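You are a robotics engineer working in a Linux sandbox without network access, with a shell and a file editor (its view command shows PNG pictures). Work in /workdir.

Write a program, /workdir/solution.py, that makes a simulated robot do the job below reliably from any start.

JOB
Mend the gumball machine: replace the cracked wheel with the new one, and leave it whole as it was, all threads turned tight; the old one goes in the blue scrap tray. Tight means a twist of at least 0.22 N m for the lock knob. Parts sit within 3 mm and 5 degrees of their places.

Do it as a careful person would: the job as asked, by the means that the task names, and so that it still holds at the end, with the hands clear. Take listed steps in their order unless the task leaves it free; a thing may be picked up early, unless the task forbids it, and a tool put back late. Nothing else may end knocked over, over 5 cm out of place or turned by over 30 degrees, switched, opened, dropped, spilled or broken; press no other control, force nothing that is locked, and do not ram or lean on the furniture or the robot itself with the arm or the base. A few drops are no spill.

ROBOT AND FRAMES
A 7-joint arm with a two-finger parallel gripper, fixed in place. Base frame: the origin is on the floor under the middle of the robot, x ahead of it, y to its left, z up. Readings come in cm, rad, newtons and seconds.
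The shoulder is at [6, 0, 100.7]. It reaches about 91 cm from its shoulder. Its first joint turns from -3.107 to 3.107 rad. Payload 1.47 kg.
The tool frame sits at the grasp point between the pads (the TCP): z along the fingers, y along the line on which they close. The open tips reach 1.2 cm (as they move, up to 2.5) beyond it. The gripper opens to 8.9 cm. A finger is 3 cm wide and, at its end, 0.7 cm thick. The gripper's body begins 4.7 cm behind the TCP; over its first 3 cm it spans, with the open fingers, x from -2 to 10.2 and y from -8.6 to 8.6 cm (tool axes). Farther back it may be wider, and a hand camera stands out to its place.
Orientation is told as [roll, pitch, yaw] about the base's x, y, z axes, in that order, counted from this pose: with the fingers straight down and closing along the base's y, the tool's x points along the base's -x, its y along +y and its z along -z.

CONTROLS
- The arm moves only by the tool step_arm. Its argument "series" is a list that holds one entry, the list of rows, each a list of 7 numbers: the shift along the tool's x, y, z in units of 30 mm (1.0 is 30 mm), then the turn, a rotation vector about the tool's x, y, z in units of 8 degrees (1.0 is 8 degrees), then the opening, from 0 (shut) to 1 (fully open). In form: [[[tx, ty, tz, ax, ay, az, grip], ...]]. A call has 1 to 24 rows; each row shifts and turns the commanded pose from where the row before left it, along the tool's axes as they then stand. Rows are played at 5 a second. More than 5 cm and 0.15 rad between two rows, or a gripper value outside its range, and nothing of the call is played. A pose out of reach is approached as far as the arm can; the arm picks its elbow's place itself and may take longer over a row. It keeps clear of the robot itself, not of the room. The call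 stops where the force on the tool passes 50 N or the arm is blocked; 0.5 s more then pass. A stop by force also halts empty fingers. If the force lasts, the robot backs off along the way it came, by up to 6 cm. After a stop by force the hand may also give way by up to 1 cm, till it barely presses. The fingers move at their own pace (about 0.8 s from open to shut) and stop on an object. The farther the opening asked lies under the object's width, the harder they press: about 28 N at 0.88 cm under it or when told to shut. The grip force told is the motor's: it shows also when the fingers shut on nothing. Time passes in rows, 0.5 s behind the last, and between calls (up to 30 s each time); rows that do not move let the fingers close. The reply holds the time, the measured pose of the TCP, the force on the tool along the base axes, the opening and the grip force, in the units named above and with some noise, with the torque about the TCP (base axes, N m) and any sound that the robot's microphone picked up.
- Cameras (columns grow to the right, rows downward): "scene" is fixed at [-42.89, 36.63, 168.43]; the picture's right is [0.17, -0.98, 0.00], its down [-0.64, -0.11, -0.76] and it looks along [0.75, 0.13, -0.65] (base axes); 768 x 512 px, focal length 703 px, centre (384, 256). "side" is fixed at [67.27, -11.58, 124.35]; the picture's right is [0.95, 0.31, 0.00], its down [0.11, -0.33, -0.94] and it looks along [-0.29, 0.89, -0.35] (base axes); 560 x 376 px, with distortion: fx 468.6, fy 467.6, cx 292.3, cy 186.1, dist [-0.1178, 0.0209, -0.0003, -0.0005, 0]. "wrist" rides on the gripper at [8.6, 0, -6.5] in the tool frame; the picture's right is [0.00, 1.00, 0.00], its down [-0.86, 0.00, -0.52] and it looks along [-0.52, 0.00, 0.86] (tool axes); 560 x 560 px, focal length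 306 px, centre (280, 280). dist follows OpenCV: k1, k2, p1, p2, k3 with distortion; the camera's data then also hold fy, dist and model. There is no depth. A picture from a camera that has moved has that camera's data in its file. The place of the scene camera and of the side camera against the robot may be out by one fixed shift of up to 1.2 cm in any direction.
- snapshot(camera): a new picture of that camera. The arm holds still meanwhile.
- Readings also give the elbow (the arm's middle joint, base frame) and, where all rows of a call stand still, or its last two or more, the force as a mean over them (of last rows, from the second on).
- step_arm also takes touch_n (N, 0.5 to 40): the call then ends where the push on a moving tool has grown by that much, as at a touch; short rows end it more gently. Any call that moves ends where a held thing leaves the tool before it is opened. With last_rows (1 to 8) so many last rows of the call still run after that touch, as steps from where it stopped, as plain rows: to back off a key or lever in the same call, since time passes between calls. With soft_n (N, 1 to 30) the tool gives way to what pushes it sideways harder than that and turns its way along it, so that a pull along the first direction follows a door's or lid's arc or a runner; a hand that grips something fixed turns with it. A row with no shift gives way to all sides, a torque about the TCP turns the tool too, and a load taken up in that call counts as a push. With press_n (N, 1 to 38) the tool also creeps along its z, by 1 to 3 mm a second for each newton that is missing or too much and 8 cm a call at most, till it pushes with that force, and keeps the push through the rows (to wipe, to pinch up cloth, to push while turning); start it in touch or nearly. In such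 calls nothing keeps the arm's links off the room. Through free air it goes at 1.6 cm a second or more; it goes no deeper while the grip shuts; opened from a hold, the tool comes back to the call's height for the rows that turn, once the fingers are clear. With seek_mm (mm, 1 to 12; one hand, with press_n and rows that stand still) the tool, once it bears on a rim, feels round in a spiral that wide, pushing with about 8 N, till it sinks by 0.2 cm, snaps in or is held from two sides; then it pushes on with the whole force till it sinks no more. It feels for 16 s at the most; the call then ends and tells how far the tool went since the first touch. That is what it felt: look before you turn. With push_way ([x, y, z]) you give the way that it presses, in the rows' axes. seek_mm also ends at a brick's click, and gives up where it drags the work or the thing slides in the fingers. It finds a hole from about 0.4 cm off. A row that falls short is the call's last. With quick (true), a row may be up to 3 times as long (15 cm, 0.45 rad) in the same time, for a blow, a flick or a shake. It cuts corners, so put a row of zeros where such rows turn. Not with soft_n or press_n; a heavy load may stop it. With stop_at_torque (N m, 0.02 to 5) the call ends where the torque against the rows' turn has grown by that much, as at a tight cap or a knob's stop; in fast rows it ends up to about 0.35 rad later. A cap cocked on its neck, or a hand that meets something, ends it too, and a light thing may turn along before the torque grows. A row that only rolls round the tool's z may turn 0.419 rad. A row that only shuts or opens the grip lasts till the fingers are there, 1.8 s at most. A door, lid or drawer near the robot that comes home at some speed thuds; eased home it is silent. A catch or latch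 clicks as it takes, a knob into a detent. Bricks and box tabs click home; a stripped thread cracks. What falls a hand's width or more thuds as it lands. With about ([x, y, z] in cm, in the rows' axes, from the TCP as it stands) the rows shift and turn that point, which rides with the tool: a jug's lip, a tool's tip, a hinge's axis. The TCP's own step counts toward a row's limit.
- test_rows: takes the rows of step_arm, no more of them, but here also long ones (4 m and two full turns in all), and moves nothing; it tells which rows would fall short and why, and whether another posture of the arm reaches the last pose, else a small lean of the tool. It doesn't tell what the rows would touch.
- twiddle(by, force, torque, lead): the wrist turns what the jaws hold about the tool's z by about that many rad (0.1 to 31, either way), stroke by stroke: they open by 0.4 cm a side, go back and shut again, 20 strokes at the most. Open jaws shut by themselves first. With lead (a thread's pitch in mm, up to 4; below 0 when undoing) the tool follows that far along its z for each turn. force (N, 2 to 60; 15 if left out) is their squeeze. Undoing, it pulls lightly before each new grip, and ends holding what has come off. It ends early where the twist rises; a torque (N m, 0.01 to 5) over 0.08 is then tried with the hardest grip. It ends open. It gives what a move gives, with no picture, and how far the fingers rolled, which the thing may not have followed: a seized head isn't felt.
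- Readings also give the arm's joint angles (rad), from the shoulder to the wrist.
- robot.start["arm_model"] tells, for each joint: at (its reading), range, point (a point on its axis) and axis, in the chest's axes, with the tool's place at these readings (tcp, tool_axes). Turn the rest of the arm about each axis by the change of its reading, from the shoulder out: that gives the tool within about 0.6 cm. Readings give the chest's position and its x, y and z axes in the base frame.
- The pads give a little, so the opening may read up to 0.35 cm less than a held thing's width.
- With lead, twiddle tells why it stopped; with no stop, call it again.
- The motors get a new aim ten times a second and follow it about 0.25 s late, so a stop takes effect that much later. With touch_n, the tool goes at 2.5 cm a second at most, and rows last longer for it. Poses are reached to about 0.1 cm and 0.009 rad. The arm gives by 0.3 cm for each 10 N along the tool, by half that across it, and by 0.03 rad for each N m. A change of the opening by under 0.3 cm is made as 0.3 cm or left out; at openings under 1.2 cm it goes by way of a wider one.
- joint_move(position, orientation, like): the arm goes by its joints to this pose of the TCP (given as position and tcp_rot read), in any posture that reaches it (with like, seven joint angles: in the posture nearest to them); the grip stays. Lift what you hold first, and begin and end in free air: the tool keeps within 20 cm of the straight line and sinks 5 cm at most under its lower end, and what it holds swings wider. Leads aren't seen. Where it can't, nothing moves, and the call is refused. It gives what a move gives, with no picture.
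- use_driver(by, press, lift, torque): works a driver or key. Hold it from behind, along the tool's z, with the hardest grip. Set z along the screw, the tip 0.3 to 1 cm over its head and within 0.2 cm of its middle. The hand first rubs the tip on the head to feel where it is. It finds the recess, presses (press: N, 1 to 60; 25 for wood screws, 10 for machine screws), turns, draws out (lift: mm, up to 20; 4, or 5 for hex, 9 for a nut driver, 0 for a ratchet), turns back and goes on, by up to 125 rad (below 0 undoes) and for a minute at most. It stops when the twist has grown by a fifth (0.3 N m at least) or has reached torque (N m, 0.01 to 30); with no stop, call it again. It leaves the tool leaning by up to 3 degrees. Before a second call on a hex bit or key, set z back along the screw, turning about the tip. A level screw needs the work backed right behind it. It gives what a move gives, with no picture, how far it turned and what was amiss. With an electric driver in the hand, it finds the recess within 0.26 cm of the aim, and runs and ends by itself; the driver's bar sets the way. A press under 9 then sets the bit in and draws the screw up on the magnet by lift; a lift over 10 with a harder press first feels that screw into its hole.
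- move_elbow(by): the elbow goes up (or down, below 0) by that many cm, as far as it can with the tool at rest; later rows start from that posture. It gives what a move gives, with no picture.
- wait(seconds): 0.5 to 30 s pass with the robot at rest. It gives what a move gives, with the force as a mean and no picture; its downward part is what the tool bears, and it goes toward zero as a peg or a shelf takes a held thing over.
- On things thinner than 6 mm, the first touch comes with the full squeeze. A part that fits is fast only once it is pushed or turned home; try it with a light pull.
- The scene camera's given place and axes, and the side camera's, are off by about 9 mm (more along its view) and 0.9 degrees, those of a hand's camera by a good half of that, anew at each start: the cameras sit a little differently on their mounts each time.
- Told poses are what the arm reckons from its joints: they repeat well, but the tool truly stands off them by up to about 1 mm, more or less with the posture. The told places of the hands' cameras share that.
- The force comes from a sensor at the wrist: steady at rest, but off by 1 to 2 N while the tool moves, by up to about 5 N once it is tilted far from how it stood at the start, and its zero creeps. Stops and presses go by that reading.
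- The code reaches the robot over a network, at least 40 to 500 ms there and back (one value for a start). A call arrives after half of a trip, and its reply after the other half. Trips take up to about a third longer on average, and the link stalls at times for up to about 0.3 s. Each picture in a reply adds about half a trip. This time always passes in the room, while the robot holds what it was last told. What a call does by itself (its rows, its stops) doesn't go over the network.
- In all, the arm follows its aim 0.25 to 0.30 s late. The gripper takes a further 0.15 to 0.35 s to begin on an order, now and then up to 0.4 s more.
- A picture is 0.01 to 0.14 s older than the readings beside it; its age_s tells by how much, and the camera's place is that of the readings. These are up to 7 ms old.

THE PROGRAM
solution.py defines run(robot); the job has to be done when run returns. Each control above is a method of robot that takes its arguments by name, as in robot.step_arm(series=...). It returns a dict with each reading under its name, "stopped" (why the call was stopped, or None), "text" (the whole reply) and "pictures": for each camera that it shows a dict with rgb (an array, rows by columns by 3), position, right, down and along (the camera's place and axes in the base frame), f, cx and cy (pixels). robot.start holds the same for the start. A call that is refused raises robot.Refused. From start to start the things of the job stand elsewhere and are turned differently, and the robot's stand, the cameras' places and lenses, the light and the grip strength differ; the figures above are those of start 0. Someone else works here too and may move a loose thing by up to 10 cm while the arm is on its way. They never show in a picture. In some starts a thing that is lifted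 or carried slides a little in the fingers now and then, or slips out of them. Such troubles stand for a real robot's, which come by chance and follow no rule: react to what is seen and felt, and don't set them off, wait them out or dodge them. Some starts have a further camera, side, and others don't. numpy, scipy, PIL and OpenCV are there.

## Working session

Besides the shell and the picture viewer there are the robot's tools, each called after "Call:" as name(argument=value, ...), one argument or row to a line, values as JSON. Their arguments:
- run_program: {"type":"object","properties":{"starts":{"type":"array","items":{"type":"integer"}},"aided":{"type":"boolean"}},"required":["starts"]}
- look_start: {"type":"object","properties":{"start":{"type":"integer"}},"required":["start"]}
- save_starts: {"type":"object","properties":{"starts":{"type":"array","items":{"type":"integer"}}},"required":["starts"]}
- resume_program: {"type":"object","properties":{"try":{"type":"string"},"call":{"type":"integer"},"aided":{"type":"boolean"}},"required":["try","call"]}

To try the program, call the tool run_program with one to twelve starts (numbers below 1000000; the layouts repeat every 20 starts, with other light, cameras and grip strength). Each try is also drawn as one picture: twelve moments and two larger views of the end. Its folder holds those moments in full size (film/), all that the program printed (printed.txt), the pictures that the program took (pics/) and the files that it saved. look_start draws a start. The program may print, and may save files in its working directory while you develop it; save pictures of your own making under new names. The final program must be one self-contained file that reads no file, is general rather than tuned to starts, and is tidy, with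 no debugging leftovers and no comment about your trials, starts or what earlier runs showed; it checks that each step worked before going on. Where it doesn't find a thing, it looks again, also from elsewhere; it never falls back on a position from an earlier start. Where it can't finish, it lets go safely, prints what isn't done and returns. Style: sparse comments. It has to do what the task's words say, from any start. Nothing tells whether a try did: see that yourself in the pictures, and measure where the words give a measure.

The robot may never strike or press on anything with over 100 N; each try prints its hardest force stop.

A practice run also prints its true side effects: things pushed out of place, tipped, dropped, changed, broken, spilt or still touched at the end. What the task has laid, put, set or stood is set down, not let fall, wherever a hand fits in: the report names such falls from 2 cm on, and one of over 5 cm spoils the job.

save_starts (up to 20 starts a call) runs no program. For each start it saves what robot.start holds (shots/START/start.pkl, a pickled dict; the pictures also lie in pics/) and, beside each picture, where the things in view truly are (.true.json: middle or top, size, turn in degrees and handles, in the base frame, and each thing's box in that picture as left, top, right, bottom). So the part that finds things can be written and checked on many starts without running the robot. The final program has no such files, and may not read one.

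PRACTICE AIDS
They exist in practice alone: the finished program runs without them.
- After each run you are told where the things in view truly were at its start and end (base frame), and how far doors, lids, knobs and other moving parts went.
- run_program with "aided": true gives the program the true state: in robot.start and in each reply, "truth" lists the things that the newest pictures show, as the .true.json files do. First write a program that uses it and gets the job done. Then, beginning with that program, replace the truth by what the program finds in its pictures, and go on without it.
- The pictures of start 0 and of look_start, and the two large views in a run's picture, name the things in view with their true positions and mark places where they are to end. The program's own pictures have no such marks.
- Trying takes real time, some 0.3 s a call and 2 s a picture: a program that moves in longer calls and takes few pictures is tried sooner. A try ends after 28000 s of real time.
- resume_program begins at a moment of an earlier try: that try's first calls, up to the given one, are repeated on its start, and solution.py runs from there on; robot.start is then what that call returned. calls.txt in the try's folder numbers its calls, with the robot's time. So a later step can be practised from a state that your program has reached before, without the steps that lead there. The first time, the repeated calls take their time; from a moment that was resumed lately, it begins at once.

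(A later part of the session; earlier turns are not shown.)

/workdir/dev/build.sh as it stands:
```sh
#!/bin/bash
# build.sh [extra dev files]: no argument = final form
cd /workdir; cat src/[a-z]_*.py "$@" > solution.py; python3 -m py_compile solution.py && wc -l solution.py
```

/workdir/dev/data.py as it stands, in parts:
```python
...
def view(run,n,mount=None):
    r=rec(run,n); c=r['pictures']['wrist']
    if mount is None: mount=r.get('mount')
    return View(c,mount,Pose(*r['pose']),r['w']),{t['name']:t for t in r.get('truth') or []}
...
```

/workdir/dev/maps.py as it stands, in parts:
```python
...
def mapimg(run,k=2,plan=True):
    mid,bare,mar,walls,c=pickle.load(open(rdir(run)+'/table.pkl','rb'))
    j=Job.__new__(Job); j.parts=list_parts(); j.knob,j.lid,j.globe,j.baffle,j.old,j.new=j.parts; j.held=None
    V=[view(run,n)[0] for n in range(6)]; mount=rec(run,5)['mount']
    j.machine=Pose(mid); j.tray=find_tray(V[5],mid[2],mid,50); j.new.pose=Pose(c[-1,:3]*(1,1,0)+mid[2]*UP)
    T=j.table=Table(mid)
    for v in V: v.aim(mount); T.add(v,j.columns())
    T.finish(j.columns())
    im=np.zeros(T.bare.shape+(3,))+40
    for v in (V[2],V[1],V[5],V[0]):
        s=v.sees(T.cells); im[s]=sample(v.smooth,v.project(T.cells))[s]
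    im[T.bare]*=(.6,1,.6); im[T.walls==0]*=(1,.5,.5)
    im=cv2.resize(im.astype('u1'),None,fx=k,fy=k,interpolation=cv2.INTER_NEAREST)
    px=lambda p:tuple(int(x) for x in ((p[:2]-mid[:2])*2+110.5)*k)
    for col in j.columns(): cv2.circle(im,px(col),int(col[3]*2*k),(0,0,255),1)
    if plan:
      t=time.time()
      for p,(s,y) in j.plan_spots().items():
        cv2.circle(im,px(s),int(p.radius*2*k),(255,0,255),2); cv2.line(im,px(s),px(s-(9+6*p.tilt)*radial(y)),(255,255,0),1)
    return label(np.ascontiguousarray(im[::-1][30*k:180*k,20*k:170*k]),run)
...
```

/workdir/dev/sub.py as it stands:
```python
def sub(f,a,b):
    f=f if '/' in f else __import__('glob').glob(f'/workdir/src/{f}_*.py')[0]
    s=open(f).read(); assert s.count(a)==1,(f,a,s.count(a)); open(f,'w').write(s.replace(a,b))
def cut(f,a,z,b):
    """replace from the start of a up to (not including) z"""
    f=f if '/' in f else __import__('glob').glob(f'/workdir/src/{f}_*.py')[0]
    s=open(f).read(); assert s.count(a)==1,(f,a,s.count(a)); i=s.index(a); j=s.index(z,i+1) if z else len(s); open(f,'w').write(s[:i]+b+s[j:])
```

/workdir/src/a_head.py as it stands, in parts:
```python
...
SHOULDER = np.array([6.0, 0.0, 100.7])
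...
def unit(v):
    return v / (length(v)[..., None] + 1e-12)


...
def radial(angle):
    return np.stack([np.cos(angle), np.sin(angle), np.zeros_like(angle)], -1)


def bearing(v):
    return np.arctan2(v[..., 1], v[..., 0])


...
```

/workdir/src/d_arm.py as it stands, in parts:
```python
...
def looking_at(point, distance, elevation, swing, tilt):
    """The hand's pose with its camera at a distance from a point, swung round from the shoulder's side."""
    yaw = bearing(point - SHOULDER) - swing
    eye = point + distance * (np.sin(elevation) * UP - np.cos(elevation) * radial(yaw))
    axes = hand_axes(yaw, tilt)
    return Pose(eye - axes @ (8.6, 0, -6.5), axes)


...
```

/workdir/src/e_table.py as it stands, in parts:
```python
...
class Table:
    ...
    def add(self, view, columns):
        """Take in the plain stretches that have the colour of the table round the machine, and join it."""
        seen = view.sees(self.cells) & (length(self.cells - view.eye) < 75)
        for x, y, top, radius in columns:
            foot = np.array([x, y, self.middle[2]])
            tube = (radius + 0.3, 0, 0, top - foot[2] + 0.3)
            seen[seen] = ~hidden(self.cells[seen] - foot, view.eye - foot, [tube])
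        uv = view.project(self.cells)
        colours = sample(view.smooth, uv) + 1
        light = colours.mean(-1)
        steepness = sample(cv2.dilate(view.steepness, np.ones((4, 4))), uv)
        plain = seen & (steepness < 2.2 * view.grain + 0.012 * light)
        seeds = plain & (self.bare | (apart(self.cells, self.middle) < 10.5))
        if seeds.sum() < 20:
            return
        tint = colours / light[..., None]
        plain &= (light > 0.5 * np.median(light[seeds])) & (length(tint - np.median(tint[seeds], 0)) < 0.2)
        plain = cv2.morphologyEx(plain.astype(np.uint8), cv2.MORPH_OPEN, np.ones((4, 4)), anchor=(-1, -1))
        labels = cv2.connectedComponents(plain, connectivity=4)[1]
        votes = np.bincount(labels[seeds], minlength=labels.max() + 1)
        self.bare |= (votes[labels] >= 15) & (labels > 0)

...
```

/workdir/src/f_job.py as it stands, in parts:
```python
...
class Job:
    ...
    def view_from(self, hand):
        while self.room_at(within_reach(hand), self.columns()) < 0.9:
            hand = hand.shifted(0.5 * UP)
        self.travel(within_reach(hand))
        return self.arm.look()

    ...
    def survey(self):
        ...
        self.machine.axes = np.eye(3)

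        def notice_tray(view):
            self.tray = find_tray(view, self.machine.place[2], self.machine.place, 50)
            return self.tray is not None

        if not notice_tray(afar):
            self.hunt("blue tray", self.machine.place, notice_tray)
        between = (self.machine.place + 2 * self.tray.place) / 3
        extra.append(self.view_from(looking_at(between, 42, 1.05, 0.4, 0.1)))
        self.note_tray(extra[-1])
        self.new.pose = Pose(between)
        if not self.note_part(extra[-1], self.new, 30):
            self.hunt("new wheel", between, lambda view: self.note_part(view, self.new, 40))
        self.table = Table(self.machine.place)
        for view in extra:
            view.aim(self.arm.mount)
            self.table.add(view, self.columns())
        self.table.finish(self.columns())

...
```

View /tmp/a.png

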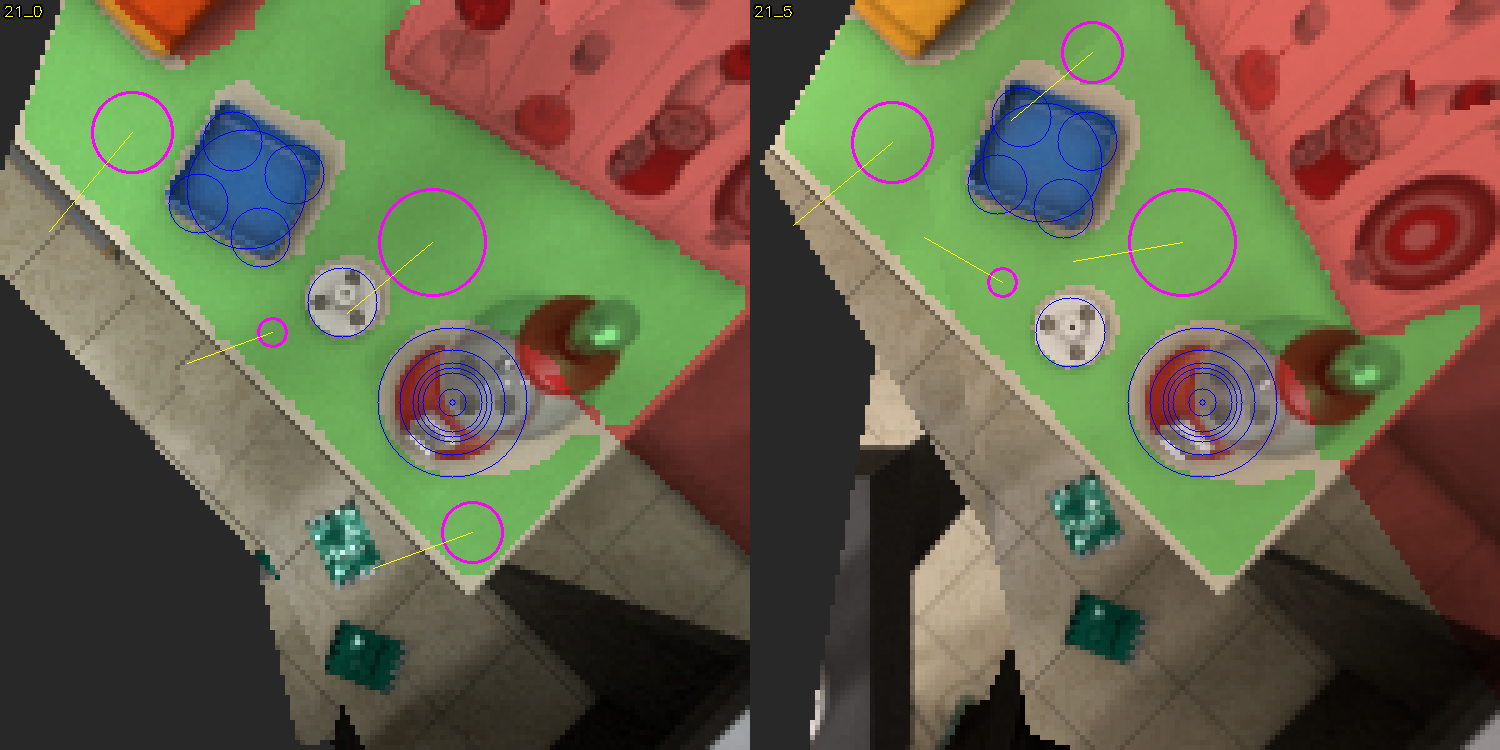

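```bash
cd /workdir; python3 - <<'E'
import sys; sys.path.insert(0,'dev')
from sub import *
sub('e',"cv2.MORPH_OPEN, np.ones((4, 4)), anchor=(-1, -1))","cv2.MORPH_OPEN, np.ones((5, 5)))")
sub('e',"cv2.dilate(view.steepness, np.ones((4, 4)))","cv2.dilate(view.steepness, np.ones((5, 5)))")
sub('f','''        between = (self.machine.place + 2 * self.tray.place) / 3
''','''        between = (self.machine.place + 2 * self.tray.place) / 3
        behind = self.machine.place + 12 * unit(self.machine.place - between)
        extra.append(self.view_from(looking_at(behind + 6 * radial(bearing(behind - SHOULDER)), 38, 1.05, 0.4, 0.1)))
''')
sub('dev/maps.py',"V=[view(run,n)[0] for n in range(6)]","V=[view(run,n)[0] for n in (0,1,2,3,4,6,5)]")
E
dev/build.sh dev/tail.py
```

```text
1283 solution.py
```

Call:
run_program(
  starts=[6,10],
  aided=true,
)

```text
start 6: the program ran to its end; ended at 1011 s after 390 calls; force stops 0; side effects: none; picture: runs/022_start6/film.png
truly, at the start (base frame, cm): new wheel middle [25.4, 56.8, 75.0], turned -77.0 degrees; baffle plate middle [35.3, 43.1, 81.5], turned -45.0 degrees; clear globe middle [35.3, 43.1, 85.9], turned -45.0 degrees; globe lid middle [35.3, 43.1, 91.3], turned -45.0 degrees; lock knob middle [35.3, 43.1, 93.4], turned -45.0 degrees; cracked wheel middle [35.3, 43.1, 79.6], turned -45.0 degrees; blue scrap tray top [8.7, 63.5, 74.4], turned -44.0 degrees; machine body middle [35.0, 42.8, 83.7], turned -45.0 degrees
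truly, at the end (base frame, cm): new wheel middle [35.3, 43.1, 79.6], turned -165.0 degrees; baffle plate middle [35.4, 43.1, 81.5], turned -52.0 degrees; clear globe middle [35.3, 43.1, 85.9], turned -45.0 degrees; globe lid middle [35.3, 43.1, 91.3], turned 35.0 degrees; lock knob middle [31.1, 57.6, 75.0], turned -49.0 degrees; cracked wheel middle [9.0, 63.7, 75.4], turned -18.0 degrees; blue scrap tray top [8.7, 63.5, 74.4], turned -44.0 degrees; machine body middle [35.0, 42.8, 83.7], turned -45.0 degrees; blue scrap tray middle [8.7, 63.5, 75.1], turned -44.0 degrees
Not done: the lock knob is not tight

start 10: the program ran to its end; ended at 815 s after 355 calls; force stops 0; side effects: gm lid is still touched; gm knob is still touched; picture: runs/022_start10/film.png
truly, at the start (base frame, cm): new wheel middle [36.3, 62.8, 75.0], turned -57.0 degrees; baffle plate middle [46.0, 53.7, 81.5], turned -45.0 degrees; clear globe middle [46.0, 53.7, 85.9], turned -45.0 degrees; globe lid middle [46.0, 53.7, 91.3], turned -45.0 degrees; lock knob middle [46.0, 53.7, 93.4], turned -45.0 degrees; cracked wheel middle [46.0, 53.7, 79.6], turned -45.0 degrees; blue scrap tray top [29.6, 77.8, 74.4], turned -52.0 degrees; machine body middle [45.6, 53.4, 83.7], turned -45.0 degrees
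truly, at the end (base frame, cm): new wheel middle [46.0, 51.4, 80.3], turned -159.0 degrees; baffle plate middle [46.3, 51.3, 82.2], turned -163.0 degrees; clear globe middle [46.8, 51.2, 86.5], turned -168.0 degrees; globe lid middle [47.5, 51.1, 91.9], turned -152.0 degrees; lock knob middle [47.8, 51.1, 93.9], turned 91.0 degrees; cracked wheel middle [29.7, 78.0, 75.4], turned -2.0 degrees; blue scrap tray top [29.6, 77.8, 74.4], turned -52.0 degrees; machine body middle [46.4, 51.8, 84.4], turned -163.0 degrees; blue scrap tray middle [29.6, 77.8, 75.1], turned -52.0 degrees; gumball machine leaflet middle [64.5, 86.3, 87.3], turned -58.0 degrees
truly, parts that move: minus key slides from 0 (shut) to 3 (open) mm: -0 at the start, -0 to -0 on the way, -0 at the end; void key slides from 0 (shut) to 3 (open) mm: -0 at the start, -0 to -0 on the way, -0 at the end; escape key slides from 0 (shut) to 3 (open) mm: -0 at the start, -0 to -0 on the way, -0 at the end; refund key slides from 0 (shut) to 3 (open) mm: -0 at the start, -0 to -0 on the way, -0 at the end
Not done: the arm did not get where it should (None)
```

```bash
cd /workdir; cut -c1-190 runs/022_start6/log.txt
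```

```text
   0  mend 
   2    use -> joint_move [ 27.07  35.14 110.32] [ 1.1 -0.3 -0.1  2.  -0.1  1.4 -2.6] w 8.88 knob [ 27.07  35.14 110.32] sc 0.00 yaw 34 lean 174.5 ERR [-8.23 -7.96 17.92] (true yaw -45.0 til
   3      look s0 [ 27.07  35.14 110.34] j [ 1.1 -0.3 -0.1  2.  -0.1  1.4 -2.6]
  10      look s1 [ 32.81  48.29 104.64] j [ 1.1  0.3 -0.   1.5 -0.   1.4 -1.1]
  14      look s2 [29.29 50.46 96.25] j [ 1.4  0.5 -0.1  1.4 -0.5  1.6 -0.9]
  19      look s3 [26.25 38.49 94.64] j [ 1.3 -0.3 -0.1  2.6 -1.   0.6 -1.6]
  24      look s4 [35.41 43.46 98.37] j [ 1.3  0.2 -0.3  1.8  0.   1.1 -2.2]
  28      look s5 [ 40.62  37.45 101.32] j [ 1.2  0.  -0.3  1.9 -0.   1.1 -2.6]
  32      look s6 [ 10.55  45.08 104.85] j [ 1.6 -0.2 -0.1  2.  -0.1  1.2 -2.6]
  32    note_tray -> True [ 8.59 63.61 73.95] sc 0.95 yaw 45 lean 0.0 ERR [-0.11  0.11 -0.05] (true yaw -44.0 tilt 0)
  32    note_part -> True new wheel [25.23 56.8  73.95] sc 0.80 yaw 13 lean 0.0 ERR [-0.17 -0.   -0.05] (true yaw -77.0 tilt 0)
  32   survey -> [35.28 43.18 73.95] sc 0.69 yaw 0 lean 0.0 ERR [-0.08  0.02 -0.05] (true yaw -45.0 tilt 0) mount [-0.04 -0.44 -0.79 -0.44 -0.69 -0.18]
  32   unscrew lock knob
  38      look s7 [35.29 43.19 99.99] j [ 1.2  0.2 -0.3  1.8  0.   1.2 -1.6]
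  38    note_machine -> True [35.29 43.18 73.95] sc 0.71 yaw -0 lean 0.0 ERR [-0.07  0.03 -0.05] (true yaw -45.0 tilt 0)
 104    use -> twiddle [35.36 43.18 95.33] [ 0.6  0.2  0.4  1.8 -0.1  1.1 -2.4] w 4.07 knob [35.36 43.18 95.33] sc 0.00 yaw 146 lean 179.4 ERR [0.06 0.08 2.73] (true yaw 7.0 tilt 0)
 109    grasp -> True w 2.69 F [ 0.  -0.1  0. ] hold [ 0.01 -0.    2.8 ]
 111      > [35.3, 43.21, 95.31] F [-0.3, -0.3, 0.1] w 2.69 stopped in row 4: the force on the tool changed by as much as was asked; the commanded pose now lies on the row's line, as far alo
 177    use -> twiddle [35.31 43.16 95.51] [ 0.4  0.2  0.6  1.8 -0.2  1.1 -2.3] w 4.07 knob [35.31 43.16 95.51] sc 0.00 yaw 169 lean 179.2 ERR [0.01 0.06 2.71] (true yaw 61.0 tilt 0)
 181    grasp -> True w 2.65 F [ 1.1  1.6 -0.1] hold [ 0.06 -0.    2.78]
 183      > [35.34, 43.15, 95.48] F [0.5, 0.3, 0.0] w 2.65 stopped in row 5: the force on the tool changed by as much as was asked; the commanded pose now lies on the row's line, as far alon
 252    use -> twiddle [35.34 43.16 95.77] [ 0.4  0.2  0.7  1.9 -0.2  1.1 -2.3] w 4.07 knob [35.34 43.16 95.77] sc 0.00 yaw 12 lean 179.3 ERR [0.04 0.06 2.77] (true yaw 113.0 tilt 0)
 256    grasp -> True w 2.65 F [-0.3 -0.1  0.1] hold [0.04 0.   2.85]
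 258      > [35.31, 43.17, 95.75] F [-0.5, -0.5, 0.1] w 2.65 stopped in row 5: the force on the tool changed by as much as was asked; the commanded pose now lies on the row's line, as far al
 324    use -> twiddle [35.35 43.14 95.97] [ 0.2  0.2  0.8  1.9 -0.2  1.1 -3.1] w 4.0 knob [35.35 43.14 95.97] sc 0.00 yaw 96 lean 179.5 ERR [0.05 0.04 2.97] (true yaw 53.0 tilt 0)
 329    grasp -> True w 2.69 F [-0.6  0.7  0.7] hold [-0.01 -0.    3.  ]
 331      > [35.29, 43.19, 95.95] F [-0.7, -0.4, 0.4] w 2.69 stopped in row 5: the force on the tool changed by as much as was asked; the commanded pose now lies on the row's line, as far al
 407    use -> twiddle [35.35 43.15 96.12] [ 0.7  0.2  0.3  1.8 -0.1  1.1  1.6] w 4.05 knob [35.35 43.15 96.12] sc 0.00 yaw -171 lean 179.7 ERR [0.05 0.05 3.12] (true yaw -151.0 tilt 0)
 413    grasp -> True w 2.69 F [0.4 0.7 0.2] hold [-0.02 -0.    3.17]
 415      > [35.28, 43.2, 96.12] F [-0.2, 0.0, 0.4] w 2.69 stopped in row 4: the force on the tool changed by as much as was asked; the commanded pose now lies on the row's line, as far alon
 462       > [35.35, 43.13, 96.72] F [-0.3, -0.1, -0.1] w 2.69 it has come off its thread and is still held
 462    use -> twiddle [35.35 43.13 96.72] [ 0.3  0.2  0.8  1.8 -0.2  1.2 -2.7] w 2.69 knob [35.35 43.13 96.72] sc 0.00 yaw -64 lean 179.6 ERR [0.05 0.03 3.22] (true yaw -46.0 tilt 0)
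 463    grasp -> True w 2.69 F [-0.4 -0.1 -0.3] hold [-0.01  0.    3.76]
 468   lay_aside lock knob
 468    plan_spots -> {'globe': ([41.0, 58.0], 20), 'baffle plate': ([33.0, 68.0], 20), 'lid': ([22.0, 48.0], 30), 'lock knob': ([16.0, 55.0], -20)}
 475      look s8 [16.24 55.1  82.25] j [ 0.8  0.6  0.6  1.8 -0.4  0.9 -1.1]
 475    note_hold -> hold [ 0.07 -0.01  3.25] [16.16 55.14 79.  ] sc 0.58 yaw -59 lean 0.1 ERR [-0.04  0.04 -0.1 ] (true yaw -105.0 tilt 0)
 481      > [16.42, 55.15, 77.18] F [-0.2, -0.1, 0.2] w 2.69 stopped in row 12: the force on the tool changed by as much as was asked; the commanded pose now lies on the row's line, as far a
 481    release [16.34 55.18 73.93] sc 0.00 yaw -59 lean 0.1 ERR [-0.06 -0.02 -0.07] (true yaw -105.0 tilt 0) F [-0.2 -0.1  0.2]
 486      look s9 [16.35 55.1  81.67] j [ 0.8  0.6  0.6  1.8 -0.4  0.9 -1.1]
 486    note_part -> True lock knob [16.31 55.19 73.95] sc 0.62 yaw -59 lean 0.0 ERR [-0.09 -0.01 -0.05] (true yaw -105.0 tilt 0)
 486   take lid
 492      look s10 [33.03 42.46 99.99] j [ 0.4 -0.1  0.7  2.1 -0.2  1.  -2.3]
 492    note_machine -> True [35.25 43.17 73.95] sc 0.71 yaw -0 lean 0.0 ERR [-0.1   0.01 -0.05] (true yaw -45.0 tilt 0)
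 498    grasp -> True w 2.6 F [ 0.  -1.3  0. ] hold [ 0.92 -0.    3.95]
 501   lay_aside lid
 501    plan_spots -> {'globe': ([41.0, 58.0], 20), 'baffle plate': ([33.0, 68.0], 20), 'lid': ([22.0, 48.0], 30)}
 508      look s11 [22.27 48.17 82.52] j [ 0.6  0.3  0.7  2.2 -0.7  0.6 -1.8]
 508    note_hold -> hold [0.96 0.05 3.91] [22.32 48.25 78.49] sc 0.80 yaw 14 lean 0.7 ERR [-0.18 -0.05 -0.01] (true yaw -31.0 tilt 0)
 514      > [22.27, 48.08, 77.99] F [-0.1, -0.7, 0.0] w 2.6 stopped in row 12: the force on the tool changed by as much as was asked; the commanded pose now lies on the row's line, as far al
 514    release [22.34 48.19 73.97] sc 0.00 yaw 14 lean 0.2 ERR [-0.16 -0.01 -0.03] (true yaw -31.0 tilt 0) F [-0.1 -0.7  0. ]
 519      look s12 [22.24 48.04 82.44] j [ 0.6  0.3  0.7  2.2 -0.7  0.6 -1.8]
 519    note_part -> True lid [22.39 48.22 73.95] sc 0.78 yaw 14 lean 0.0 ERR [-0.11  0.02 -0.05] (true yaw -31.0 tilt 0)
 519   take globe
 524      look s13 [ 32.23  42.32 100.01] j [ 0.4 -0.1  0.7  2.1 -0.2  0.9 -2.2]
 524    note_machine -> True [35.24 43.17 73.95] sc 0.75 yaw 0 lean 0.0 ERR [-0.11  0.02 -0.05] (true yaw -45.0 tilt 0)
 531    grasp -> True w 5.2 F [ 0.1 -0.5  0. ] hold [ 3.41 -0.   10.71]
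 538   lay_aside globe
 538    plan_spots -> {'globe': ([40.0, 58.0], 20), 'baffle plate': ([32.0, 70.0], 30)}
 545      look s14 [39.87 58.   89.75] j [ 0.7  0.7  0.6  1.5 -0.7  0.9 -2. ]
 545    note_hold -> hold [ 3.42 -0.   10.7 ] [40.21 58.16 78.52] sc 0.49 yaw 4 lean 0.3 ERR [-0.09 -0.04  0.02] (true yaw -41.0 tilt 0)
 550      > [39.93, 58.1, 85.19] F [0.0, -0.4, 0.6] w 5.2 stopped in row 12: the force on the tool changed by as much as was asked; the commanded pose now lies on the row's line, as far alon
 550    release [40.29 58.26 73.96] sc 0.00 yaw 4 lean 0.2 ERR [-0.11  0.06 -0.04] (true yaw -41.0 tilt 0) F [ 0.  -0.4  0.6]
 555      look s15 [39.9  58.07 89.68] j [ 0.7  0.7  0.6  1.5 -0.8  0.9 -2. ]
 555    note_part -> True globe [40.3  58.25 73.95] sc 0.60 yaw 4 lean 0.0 ERR [-0.1   0.05 -0.05] (true yaw -41.0 tilt 0)
 555   take baffle plate
 561      look s16 [ 29.53  41.55 100.03] j [ 0.5 -0.3  0.6  2.4 -0.6  0.7 -1.8]
 561    note_machine -> True [35.25 43.18 73.95] sc 0.80 yaw 0 lean 0.0 ERR [-0.11  0.02 -0.05] (true yaw -45.0 tilt 0)
 561    see_seated -> baffle plate [35.29 43.21 80.64] sc 0.84 yaw -45 lean 0.0 ERR [-0.01  0.01 -0.06] (true yaw -45.0 tilt 0)
 568    grasp -> True w 1.68 F [-0.3 -1.1  0.7] hold [1.57 0.   3.05]
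 575   lay_aside baffle plate
 575    plan_spots -> {'baffle plate': ([32.0, 70.0], 30)}
 582      look s17 [31.75 69.86 81.82] j [ 0.9  1.   0.6  1.3 -1.4  0.8 -1.6]
 582    note_hold -> hold [1.61 0.03 2.93] [32.21 70.14 78.51] sc 0.54 yaw -33 lean 0.6 ERR [-0.19 -0.06  0.01] (true yaw -36.0 tilt 0)
 588      > [31.88, 69.88, 77.32] F [-0.1, -1.6, 0.4] w 1.68 stopped in row 12: the force on the tool changed by as much as was asked; the commanded pose now lies on the row's line, as far a
 588    release [32.35 70.18 74.02] sc 0.00 yaw -33 lean 0.2 ERR [-0.25 -0.02  0.02] (true yaw -36.0 tilt 0) F [-0.1 -1.6  0.4]
 593      look s18 [31.86 69.86 81.82] j [ 1.   1.   0.5  1.3 -1.3  0.8 -1.6]
 593    note_part -> True baffle plate [32.49 70.3  73.95] sc 0.80 yaw -36 lean 0.0 ERR [-0.11  0.1  -0.05] (true yaw -36.0 tilt 0)
 593   take cracked wheel
 598      look s19 [ 29.46  41.62 100.1 ] j [ 0.6 -0.3  0.6  2.4 -0.6  0.7 -1.8]
 598    note_machine -> True [35.25 43.17 73.95] sc 0.73 yaw 0 lean 0.0 ERR [-0.1   0.02 -0.05] (true yaw -45.0 tilt 0)
 598    see_seated -> cracked wheel [35.27 43.19 78.59] sc 0.72 yaw 45 lean 0.0 ERR [-0.03 -0.01 -0.01] (true yaw -45.0 tilt 0)
 606    grasp -> True w 2.12 F [ 0.3 -1.1  0. ] hold [1.77 0.   3.33]
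 614   scrap cracked wheel
 620      look s20 [ 3.44 57.93 89.6 ] j [ 1.   0.4  0.9  2.  -1.3  0.8 -1.3]
 620    note_tray -> True [ 8.78 63.68 73.95] sc 0.95 yaw 45 lean 0.0 ERR [ 0.08  0.18 -0.05] (true yaw -44.0 tilt 0)
 624      look s21 [ 8.32 63.13 82.48] j [ 1.   0.7  0.7  1.9 -1.5  0.8 -1.3]
 624    note_hold -> hold [1.82 0.02 3.22] [ 8.69 63.56 78.82] sc 0.62 yaw 71 lean 0.6 ERR [-0.21 -0.14  0.02] (true yaw -18.0 tilt 1)
 629      > [8.43, 63.21, 78.09] F [-0.5, -1.0, 0.7] w 2.05 stopped in row 12: the force on the tool changed by as much as was asked; the commanded pose now lies on the row's line, as far al
 629    release [ 8.84 63.64 74.44] sc 0.00 yaw 71 lean 0.1 ERR [-0.16 -0.16  0.04] (true yaw -18.0 tilt 0) F [-0.5 -1.   0.7]
 633   take new wheel
 636      look s22 [21.51 54.05 88.93] j [ 0.7  0.3  0.7  2.2 -1.3  0.6 -1.4]
 636    note_part -> True new wheel [25.26 56.9  73.95] sc 0.82 yaw 13 lean 0.0 ERR [-0.14  0.1  -0.05] (true yaw -77.0 tilt 0)
 640      look s23 [24.71 56.55 82.16] j [ 0.8  0.5  0.6  2.  -1.5  0.6 -1.3]
 640    note_part -> True new wheel [25.27 56.9  73.95] sc 0.83 yaw 13 lean 0.0 ERR [-0.13  0.1  -0.05] (true yaw -77.0 tilt 0)
 647    grasp -> False w 3.29 F [-0.1 -1.   0.3] hold [1.82 0.02 3.22]
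 651      look s24 [21.56 54.19 88.93] j [ 0.7  0.3  0.7  2.2 -1.3  0.6 -1.4]
 651    note_part -> False new wheel [25.27 56.9  73.95] sc 0.83 yaw 13 lean 0.0 ERR [-2.53 -1.7  -0.05] (true yaw -77.0 tilt 0)
 651    note_part -> True new wheel [27.74 58.66 73.95] sc 0.75 yaw 13 lean 0.0 ERR [-0.06  0.06 -0.05] (true yaw -77.0 tilt 0)
 654      look s25 [23.94 56.03 88.92] j [ 0.7  0.3  0.7  2.1 -1.3  0.7 -1.4]
 654    note_part -> True new wheel [27.71 58.63 73.95] sc 0.79 yaw 13 lean 0.0 ERR [-0.09  0.03 -0.05] (true yaw -77.0 tilt 0)
 658      look s26 [27.22 58.28 82.17] j [ 0.8  0.6  0.6  1.9 -1.5  0.6 -1.3]
 658    note_part -> True new wheel [27.75 58.66 73.95] sc 0.83 yaw 13 lean 0.0 ERR [-0.05  0.06 -0.05] (true yaw -77.0 tilt 0)
 663    grasp -> True w 2.05 F [ 0.1 -1.   0.6] hold [1.77 0.   3.33]
 664   put_on new wheel
 669      look s27 [31.28 48.46 98.22] j [ 1.   0.6  0.5  1.2 -0.7  1.8 -0.7]
 669    note_machine -> True [35.26 43.14 73.95] sc 0.75 yaw 0 lean 0.0 ERR [-0.09 -0.01 -0.05] (true yaw -45.0 tilt 0)
 669    note_hold -> hold [ 1.78 -0.05  3.25] [31.61 47.95 94.56] sc 0.78 yaw -75 lean 0.4 ERR [-0.09  0.05  0.06] (true yaw -165.0 tilt 0)
 669    thread new wheel
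 672       look s28 [34.98 43.67 98.01] j [ 0.9  0.5  0.5  1.4 -0.7  1.7 -0.8]
 672     note_hold -> hold [ 1.76 -0.04  3.22] [35.29 43.16 94.39] sc 0.80 yaw -75 lean 0.0 ERR [-0.11  0.06  0.09] (true yaw -165.0 tilt 0)
 688      > [34.89, 43.69, 82.25] F [1.3, -0.6, 1.5] w 2.05 stopped in row 8: the force on the tool changed by as much as was asked; the commanded pose now lies on the row's line, as far alo
 688    release [35.21 43.18 78.63] sc 0.00 yaw -75 lean 0.1 ERR [-0.09  0.08  0.03] (true yaw -165.0 tilt 0) F [ 1.3 -0.6  1.5]
 696      look s29 [ 31.76  47.86 100.03] j [ 1.   0.6  0.5  1.2 -0.7  1.9 -0.8]
 696    note_machine -> True [35.27 43.16 73.95] sc 0.77 yaw 0 lean 0.0 ERR [ 0.01  0.01 -0.05] (true yaw -45.0 tilt 0)
 696    see_seated -> new wheel [35.2  43.2  78.65] sc 0.73 yaw 45 lean 0.0 ERR [-0.1   0.1   0.05] (true yaw -165.0 tilt 0)
 696   take baffle plate
 701      look s30 [28.21 68.35 88.99] j [ 1.   0.8  0.6  1.4 -1.2  1.  -1.5]
 701    note_part -> True baffle plate [32.5  70.31 73.95] sc 0.80 yaw -36 lean 0.0 ERR [-0.1   0.11 -0.05] (true yaw -36.0 tilt 0)
 704      look s31 [31.93 70.01 81.77] j [ 1.   1.   0.5  1.3 -1.3  0.9 -1.5]
 704    note_part -> True baffle plate [32.48 70.3  73.95] sc 0.80 yaw -36 lean 0.0 ERR [-0.12  0.1  -0.05] (true yaw -36.0 tilt 0)
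 709    grasp -> True w 1.63 F [ 0.2 -1.   0.2] hold [1.5  0.   2.99]
 711   put_on baffle plate
 719      look s32 [28.87 41.39 97.84] j [ 0.5 -0.3  0.7  2.4 -0.6  0.6 -1.8]
 719    note_machine -> True [35.25 43.18 73.95] sc 0.72 yaw 0 lean 0.0 ERR [-0.01  0.02 -0.05] (true yaw -45.0 tilt 0)
 719    note_hold -> hold [1.41 0.04 3.07] [29.6  41.63 94.55] sc 0.65 yaw -49 lean 0.1 ERR [ 0.    0.03 -0.05] (true yaw -52.0 tilt 0)
 719    thread baffle plate
 722       look s33 [34.56 42.92 97.57] j [ 0.4 -0.1  0.7  2.3 -0.8  0.6 -1.7]
 722     note_hold -> hold [1.43 0.04 3.03] [35.25 43.16 94.3 ] sc 0.68 yaw -52 lean 0.2 ERR [-0.05  0.06  0.  ] (true yaw -52.0 tilt 0)
 737      > [34.67, 42.97, 83.94] F [-0.2, -0.7, 0.2] w 1.63 stopped in row 8: the force on the tool changed by as much as was asked; the commanded pose now lies on the row's line, as far al
 737    release [35.36 43.2  80.67] sc 0.00 yaw -52 lean 0.0 ERR [-0.04  0.   -0.03] (true yaw -52.0 tilt 0) F [-0.2 -0.7  0.2]
 744      look s34 [ 29.54  41.58 100.03] j [ 0.5 -0.3  0.6  2.4 -0.6  0.7 -1.8]
 744    note_machine -> True [35.25 43.2  73.95] sc 0.77 yaw 0 lean 0.0 ERR [-0.    0.04 -0.05] (true yaw -45.0 tilt 0)
 744    see_seated -> baffle plate [35.32 43.21 80.65] sc 0.80 yaw 38 lean 0.0 ERR [-0.08  0.01 -0.05] (true yaw -52.0 tilt 0)
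 744   take globe
 751      look s35 [37.97 57.45 89.15] j [ 0.6  0.6  0.6  1.6 -0.8  0.9 -1.9]
 751    note_part -> True globe [40.28 58.24 73.95] sc 0.44 yaw 4 lean 0.0 ERR [-0.12  0.04 -0.05] (true yaw -41.0 tilt 0)
 754      look s36 [39.89 58.08 89.72] j [ 0.7  0.7  0.6  1.5 -0.8  0.9 -1.9]
 754    note_part -> True globe [40.32 58.28 73.95] sc 0.62 yaw 4 lean 0.0 ERR [-0.08  0.08 -0.05] (true yaw -41.0 tilt 0)
 760    grasp -> True w 5.2 F [-0.2 -0.2  0.2] hold [ 3.46  0.   10.72]
 761   put_on globe
 769      look s37 [ 31.82  42.31 105.85] j [ 0.4 -0.2  0.7  2.  -0.2  1.  -2.3]
 769    note_machine -> True [35.22 43.15 73.95] sc 0.71 yaw 0 lean 0.0 ERR [-0.04  0.   -0.05] (true yaw -45.0 tilt 0)
 769    note_hold -> hold [ 3.48  0.   10.71] [32.16 42.42 94.6 ] sc 0.47 yaw -0 lean 0.2 ERR [-0.14  0.02 -0.  ] (true yaw -45.0 tilt 0)
 775      look s38 [34.83 43.08 94.62] j [ 0.4  0.   0.7  2.2 -0.4  0.8 -2.1]
 775    note_hold -> hold [ 3.47  0.02 10.68] [35.16 43.2  83.4 ] sc 0.44 yaw -0 lean 0.2 ERR [-0.14  0.   -0.  ] (true yaw -45.0 tilt 0)
 781      > [34.87, 43.04, 92.22] F [-0.1, -0.2, 0.8] w 5.2 stopped in row 8: the force on the tool changed by as much as was asked; the commanded pose now lies on the row's line, as far alo
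 781    release [35.21 43.17 81.  ] sc 0.00 yaw -0 lean 0.1 ERR [-0.09 -0.03 -0.  ] (true yaw -45.0 tilt 0) F [-0.1 -0.2  0.8]
 787      look s39 [ 32.26  42.3  100.06] j [ 0.4 -0.1  0.7  2.1 -0.2  0.9 -2.2]
 787    note_machine -> True [35.25 43.19 73.95] sc 0.75 yaw -0 lean 0.0 ERR [-0.    0.04 -0.05] (true yaw -45.0 tilt 0)
 787    see_seated -> globe [35.26 43.21 80.99] sc 0.67 yaw -0 lean 0.0 ERR [-0.04  0.01 -0.01] (true yaw -45.0 tilt 0)
 787   take lid
 792      look s40 [20.91 47.34 88.97] j [ 0.5  0.1  0.8  2.2 -0.4  0.7 -2.1]
 792    note_part -> True lid [22.4  48.22 73.95] sc 0.87 yaw 14 lean 0.0 ERR [-0.1   0.02 -0.05] (true yaw -31.0 tilt 0)
 795      look s41 [22.24 48.11 82.53] j [ 0.6  0.3  0.7  2.2 -0.7  0.6 -1.9]
 795    note_part -> True lid [22.37 48.23 73.95] sc 0.76 yaw 14 lean 0.0 ERR [-0.13  0.03 -0.05] (true yaw -31.0 tilt 0)
 800    grasp -> True w 2.6 F [-0.3 -0.2  0.3] hold [ 0.9  -0.    4.05]
 802   put_on lid
 807      look s42 [32.89 42.44 98.74] j [ 0.3 -0.1  0.7  2.1 -0.2  0.9 -2.3]
 807    note_machine -> True [35.23 43.18 73.95] sc 0.64 yaw 0 lean 0.0 ERR [-0.02  0.02 -0.05] (true yaw -45.0 tilt 0)
 807    note_hold -> hold [0.98 0.05 3.99] [32.94 42.52 94.63] sc 0.85 yaw 0 lean 1.0 ERR [-0.16  0.02  0.03] (true yaw -45.0 tilt 0)
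 807    thread lid
 810       look s43 [35.13 43.08 98.43] j [ 0.3  0.   0.7  2.  -0.2  0.9 -2.3]
 810     note_hold -> hold [0.97 0.06 3.98] [35.25 43.2  94.33] sc 0.85 yaw 0 lean 0.1 ERR [-0.15  0.    0.03] (true yaw -45.0 tilt 1)
 814       > [35.17, 43.07, 96.82] F [-0.2, -0.3, -0.3] w 2.6 stopped in row 9: the force on the tool changed by as much as was asked; the commanded pose now lies on the row's line, as far a
 818       look s44 [35.15 43.04 98.42] j [ 0.3  0.   0.7  2.  -0.2  0.9 -2.3]
 818     note_hold -> hold [0.97 0.07 3.97] [35.26 43.16 94.33] sc 0.86 yaw 0 lean 0.1 ERR [-0.14  0.06  0.03] (true yaw -45.0 tilt 1)
 823       > [35.13, 43.07, 96.76] F [-0.5, -0.7, -0.6] w 2.6 stopped in row 12: the force on the tool changed by as much as was asked; the commanded pose now lies on the row's line, as far 
 823     feel_for_hole [35.13 43.07 96.76]
 840        > [35.03, 43.01, 94.38] F [0.6, 1.5, 0.8] w 2.6 stopped in row 4: it sank and bears again, or is held from two sides; the commanded pose is now the measured one
 840     feel_for_hole -> [35.03 43.01 94.38]
 844      > [35.06, 43.03, 94.36] F [-0.1, -0.2, 0.7] w 2.6 stopped in row 8: the force on the tool changed by as much as was asked; the commanded pose now lies on the row's line, as far alo
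 844    release [35.21 43.17 90.27] sc 0.00 yaw 1 lean 0.6 ERR [-0.09  0.07 -0.03] (true yaw -45.0 tilt 0) F [-0.1 -0.2  0.7]
 850      look s45 [ 32.99  42.47 100.02] j [ 0.4 -0.1  0.7  2.1 -0.2  0.9 -2.3]
 850    note_machine -> True [35.27 43.16 73.95] sc 0.70 yaw -0 lean 0.0 ERR [-0.08  0.01 -0.05] (true yaw -45.0 tilt 0)
 850    see_seated -> lid [35.23 43.13 90.29] sc 0.75 yaw 0 lean 0.0 ERR [-0.07  0.03 -0.01] (true yaw -45.0 tilt 0)
 850   take lock knob
 854      look s46 [16.27 55.1  88.92] j [ 0.8  0.5  0.7  1.8 -0.4  1.  -1.2]
 854    note_part -> True lock knob [16.31 55.18 73.95] sc 0.58 yaw -59 lean 0.0 ERR [-0.09 -0.02 -0.05] (true yaw -105.0 tilt 0)
 857      look s47 [16.24 55.14 81.21] j [ 0.8  0.6  0.7  1.8 -0.5  0.9 -1.1]
 857    note_part -> True lock knob [16.31 55.21 73.95] sc 0.64 yaw -59 lean 0.0 ERR [-0.09  0.01 -0.05] (true yaw -105.0 tilt 0)
 862    grasp -> True w 2.69 F [-0.4  0.3  0.6] hold [-0.04  0.    2.73]
 864   put_on lock knob
 870      look s48 [35.28 43.12 97.2 ] j [ 0.4  0.2  0.7  1.8 -0.1  1.2 -1.4]
 870    note_machine -> True [35.3  43.16 73.95] sc 0.64 yaw -0 lean 0.0 ERR [-0.06  0.   -0.05] (true yaw -45.0 tilt 0)
 870    note_hold -> hold [-0.54 -0.01  3.42] [35.7  42.79 93.78] sc 0.43 yaw -76 lean 4.9 ERR [ 0.3  -0.21 -0.72] (true yaw -121.0 tilt 1)
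 870    thread lock knob
 873       look s49 [34.67 43.65 97.75] j [ 0.4  0.2  0.7  1.8 -0.2  1.2 -1.3]
 873     note_hold -> hold [-0.44 -0.01  3.3 ] [35.24 43.22 94.5 ] sc 0.39 yaw -76 lean 0.7 ERR [ 0.34 -0.28 -0.4 ] (true yaw -121.0 tilt 5)
 880      > [34.84, 43.58, 96.05] F [-0.1, 0.5, 0.6] w 2.69 stopped in row 8: the force on the tool changed by as much as was asked; the commanded pose now lies on the row's line, as far alo
 880   tighten 
 902       > [34.9, 43.57, 95.82] F [0.2, -0.3, 0.4] w 0.0 the grip shut on nothing heard: thud
 902    use -> twiddle [34.9  43.57 95.82] [ 0.5  0.2  0.6  1.8 -0.2  1.1 -0.5] w 0.0 knob [34.9  43.57 95.82] sc 0.00 yaw 3 lean 175.9 ERR [  3.8  -14.03  21.82] (true yaw -49.0 tilt 0)
 915      roll 1.60 twist 0.01 -49.0 -45.0
 916      roll 0.07 twist 0.01 -49.0 -45.0
 917      roll 0.07 twist 0.01 -49.0 -45.0
 918      roll 0.07 twist 0.02 -49.0 -45.0
 919      roll 0.07 twist 0.01 -49.0 -45.0
 920      roll 0.07 twist 0.01 -49.0 -45.0
 921      roll 0.07 twist 0.01 -49.0 -45.0
 922      roll 0.07 twist 0.01 -49.0 -45.0
 923      roll 0.07 twist 0.01 -49.0 -45.0
 924      roll 0.07 twist 0.01 -49.0 -45.0
 925      roll 0.07 twist 0.01 -49.0 -45.0
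 926      roll 0.07 twist 0.01 -49.0 -45.0
 928      roll 0.07 twist 0.01 -49.0 -45.0
 940      roll 1.60 twist 0.05 -49.0 -45.0
 941      roll 0.07 twist 0.04 -49.0 -45.0
 942      roll 0.07 twist 0.03 -49.0 -45.0
 943      roll 0.07 twist 0.03 -49.0 -45.0
 944      roll 0.07 twist 0.02 -49.0 -45.0
 946      roll 0.07 twist 0.01 -49.0 -45.0
 947      roll 0.07 twist 0.03 -49.0 -45.0
 948      roll 0.07 twist 0.05 -49.0 -45.0
 949      roll 0.07 twist 0.05 -49.0 -45.0
 950      roll 0.07 twist 0.04 -49.0 -45.0
 951      roll 0.07 twist 0.03 -49.0 -45.0
 952      roll 0.07 twist 0.00 -49.0 -45.0
 953      roll 0.07 twist -0.01 -49.0 -45.0
 966      roll 1.60 twist 0.02 -49.0 -45.0
 967      roll 0.07 twist 0.00 -49.0 -45.0
 968      roll 0.07 twist 0.01 -49.0 -45.0
 969      roll 0.07 twist 0.01 -49.0 -45.0
 970      roll 0.07 twist 0.01 -49.0 -45.0
 971      roll 0.07 twist 0.02 -49.0 -45.0
 972      roll 0.07 twist 0.01 -49.0 -45.0
 973      roll 0.07 twist 0.02 -49.0 -45.0
 974      roll 0.07 twist 0.01 -49.0 -45.0
 975      roll 0.07 twist 0.01 -49.0 -45.0
 976      roll 0.07 twist 0.01 -49.0 -45.0
 977      roll 0.07 twist 0.01 -49.0 -45.0
 978      roll 0.07 twist 0.01 -49.0 -45.0
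 991      roll 1.60 twist 0.05 -49.0 -45.0
 992      roll 0.07 twist 0.03 -49.0 -45.0
 993      roll 0.07 twist 0.04 -49.0 -45.0
 994      roll 0.07 twist 0.02 -49.0 -45.0
 995      roll 0.07 twist 0.03 -49.0 -45.0
 996      roll 0.07 twist 0.03 -49.0 -45.0
 998      roll 0.07 twist 0.04 -49.0 -45.0
 999      roll 0.07 twist 0.05 -49.0 -45.0
1000      roll 0.07 twist 0.04 -49.0 -45.0
1001      roll 0.07 twist 0.05 -49.0 -45.0
1002      roll 0.07 twist 0.01 -49.0 -45.0
1003      roll 0.07 twist 0.01 -49.0 -45.0
1004      roll 0.07 twist -0.01 -49.0 -45.0
```

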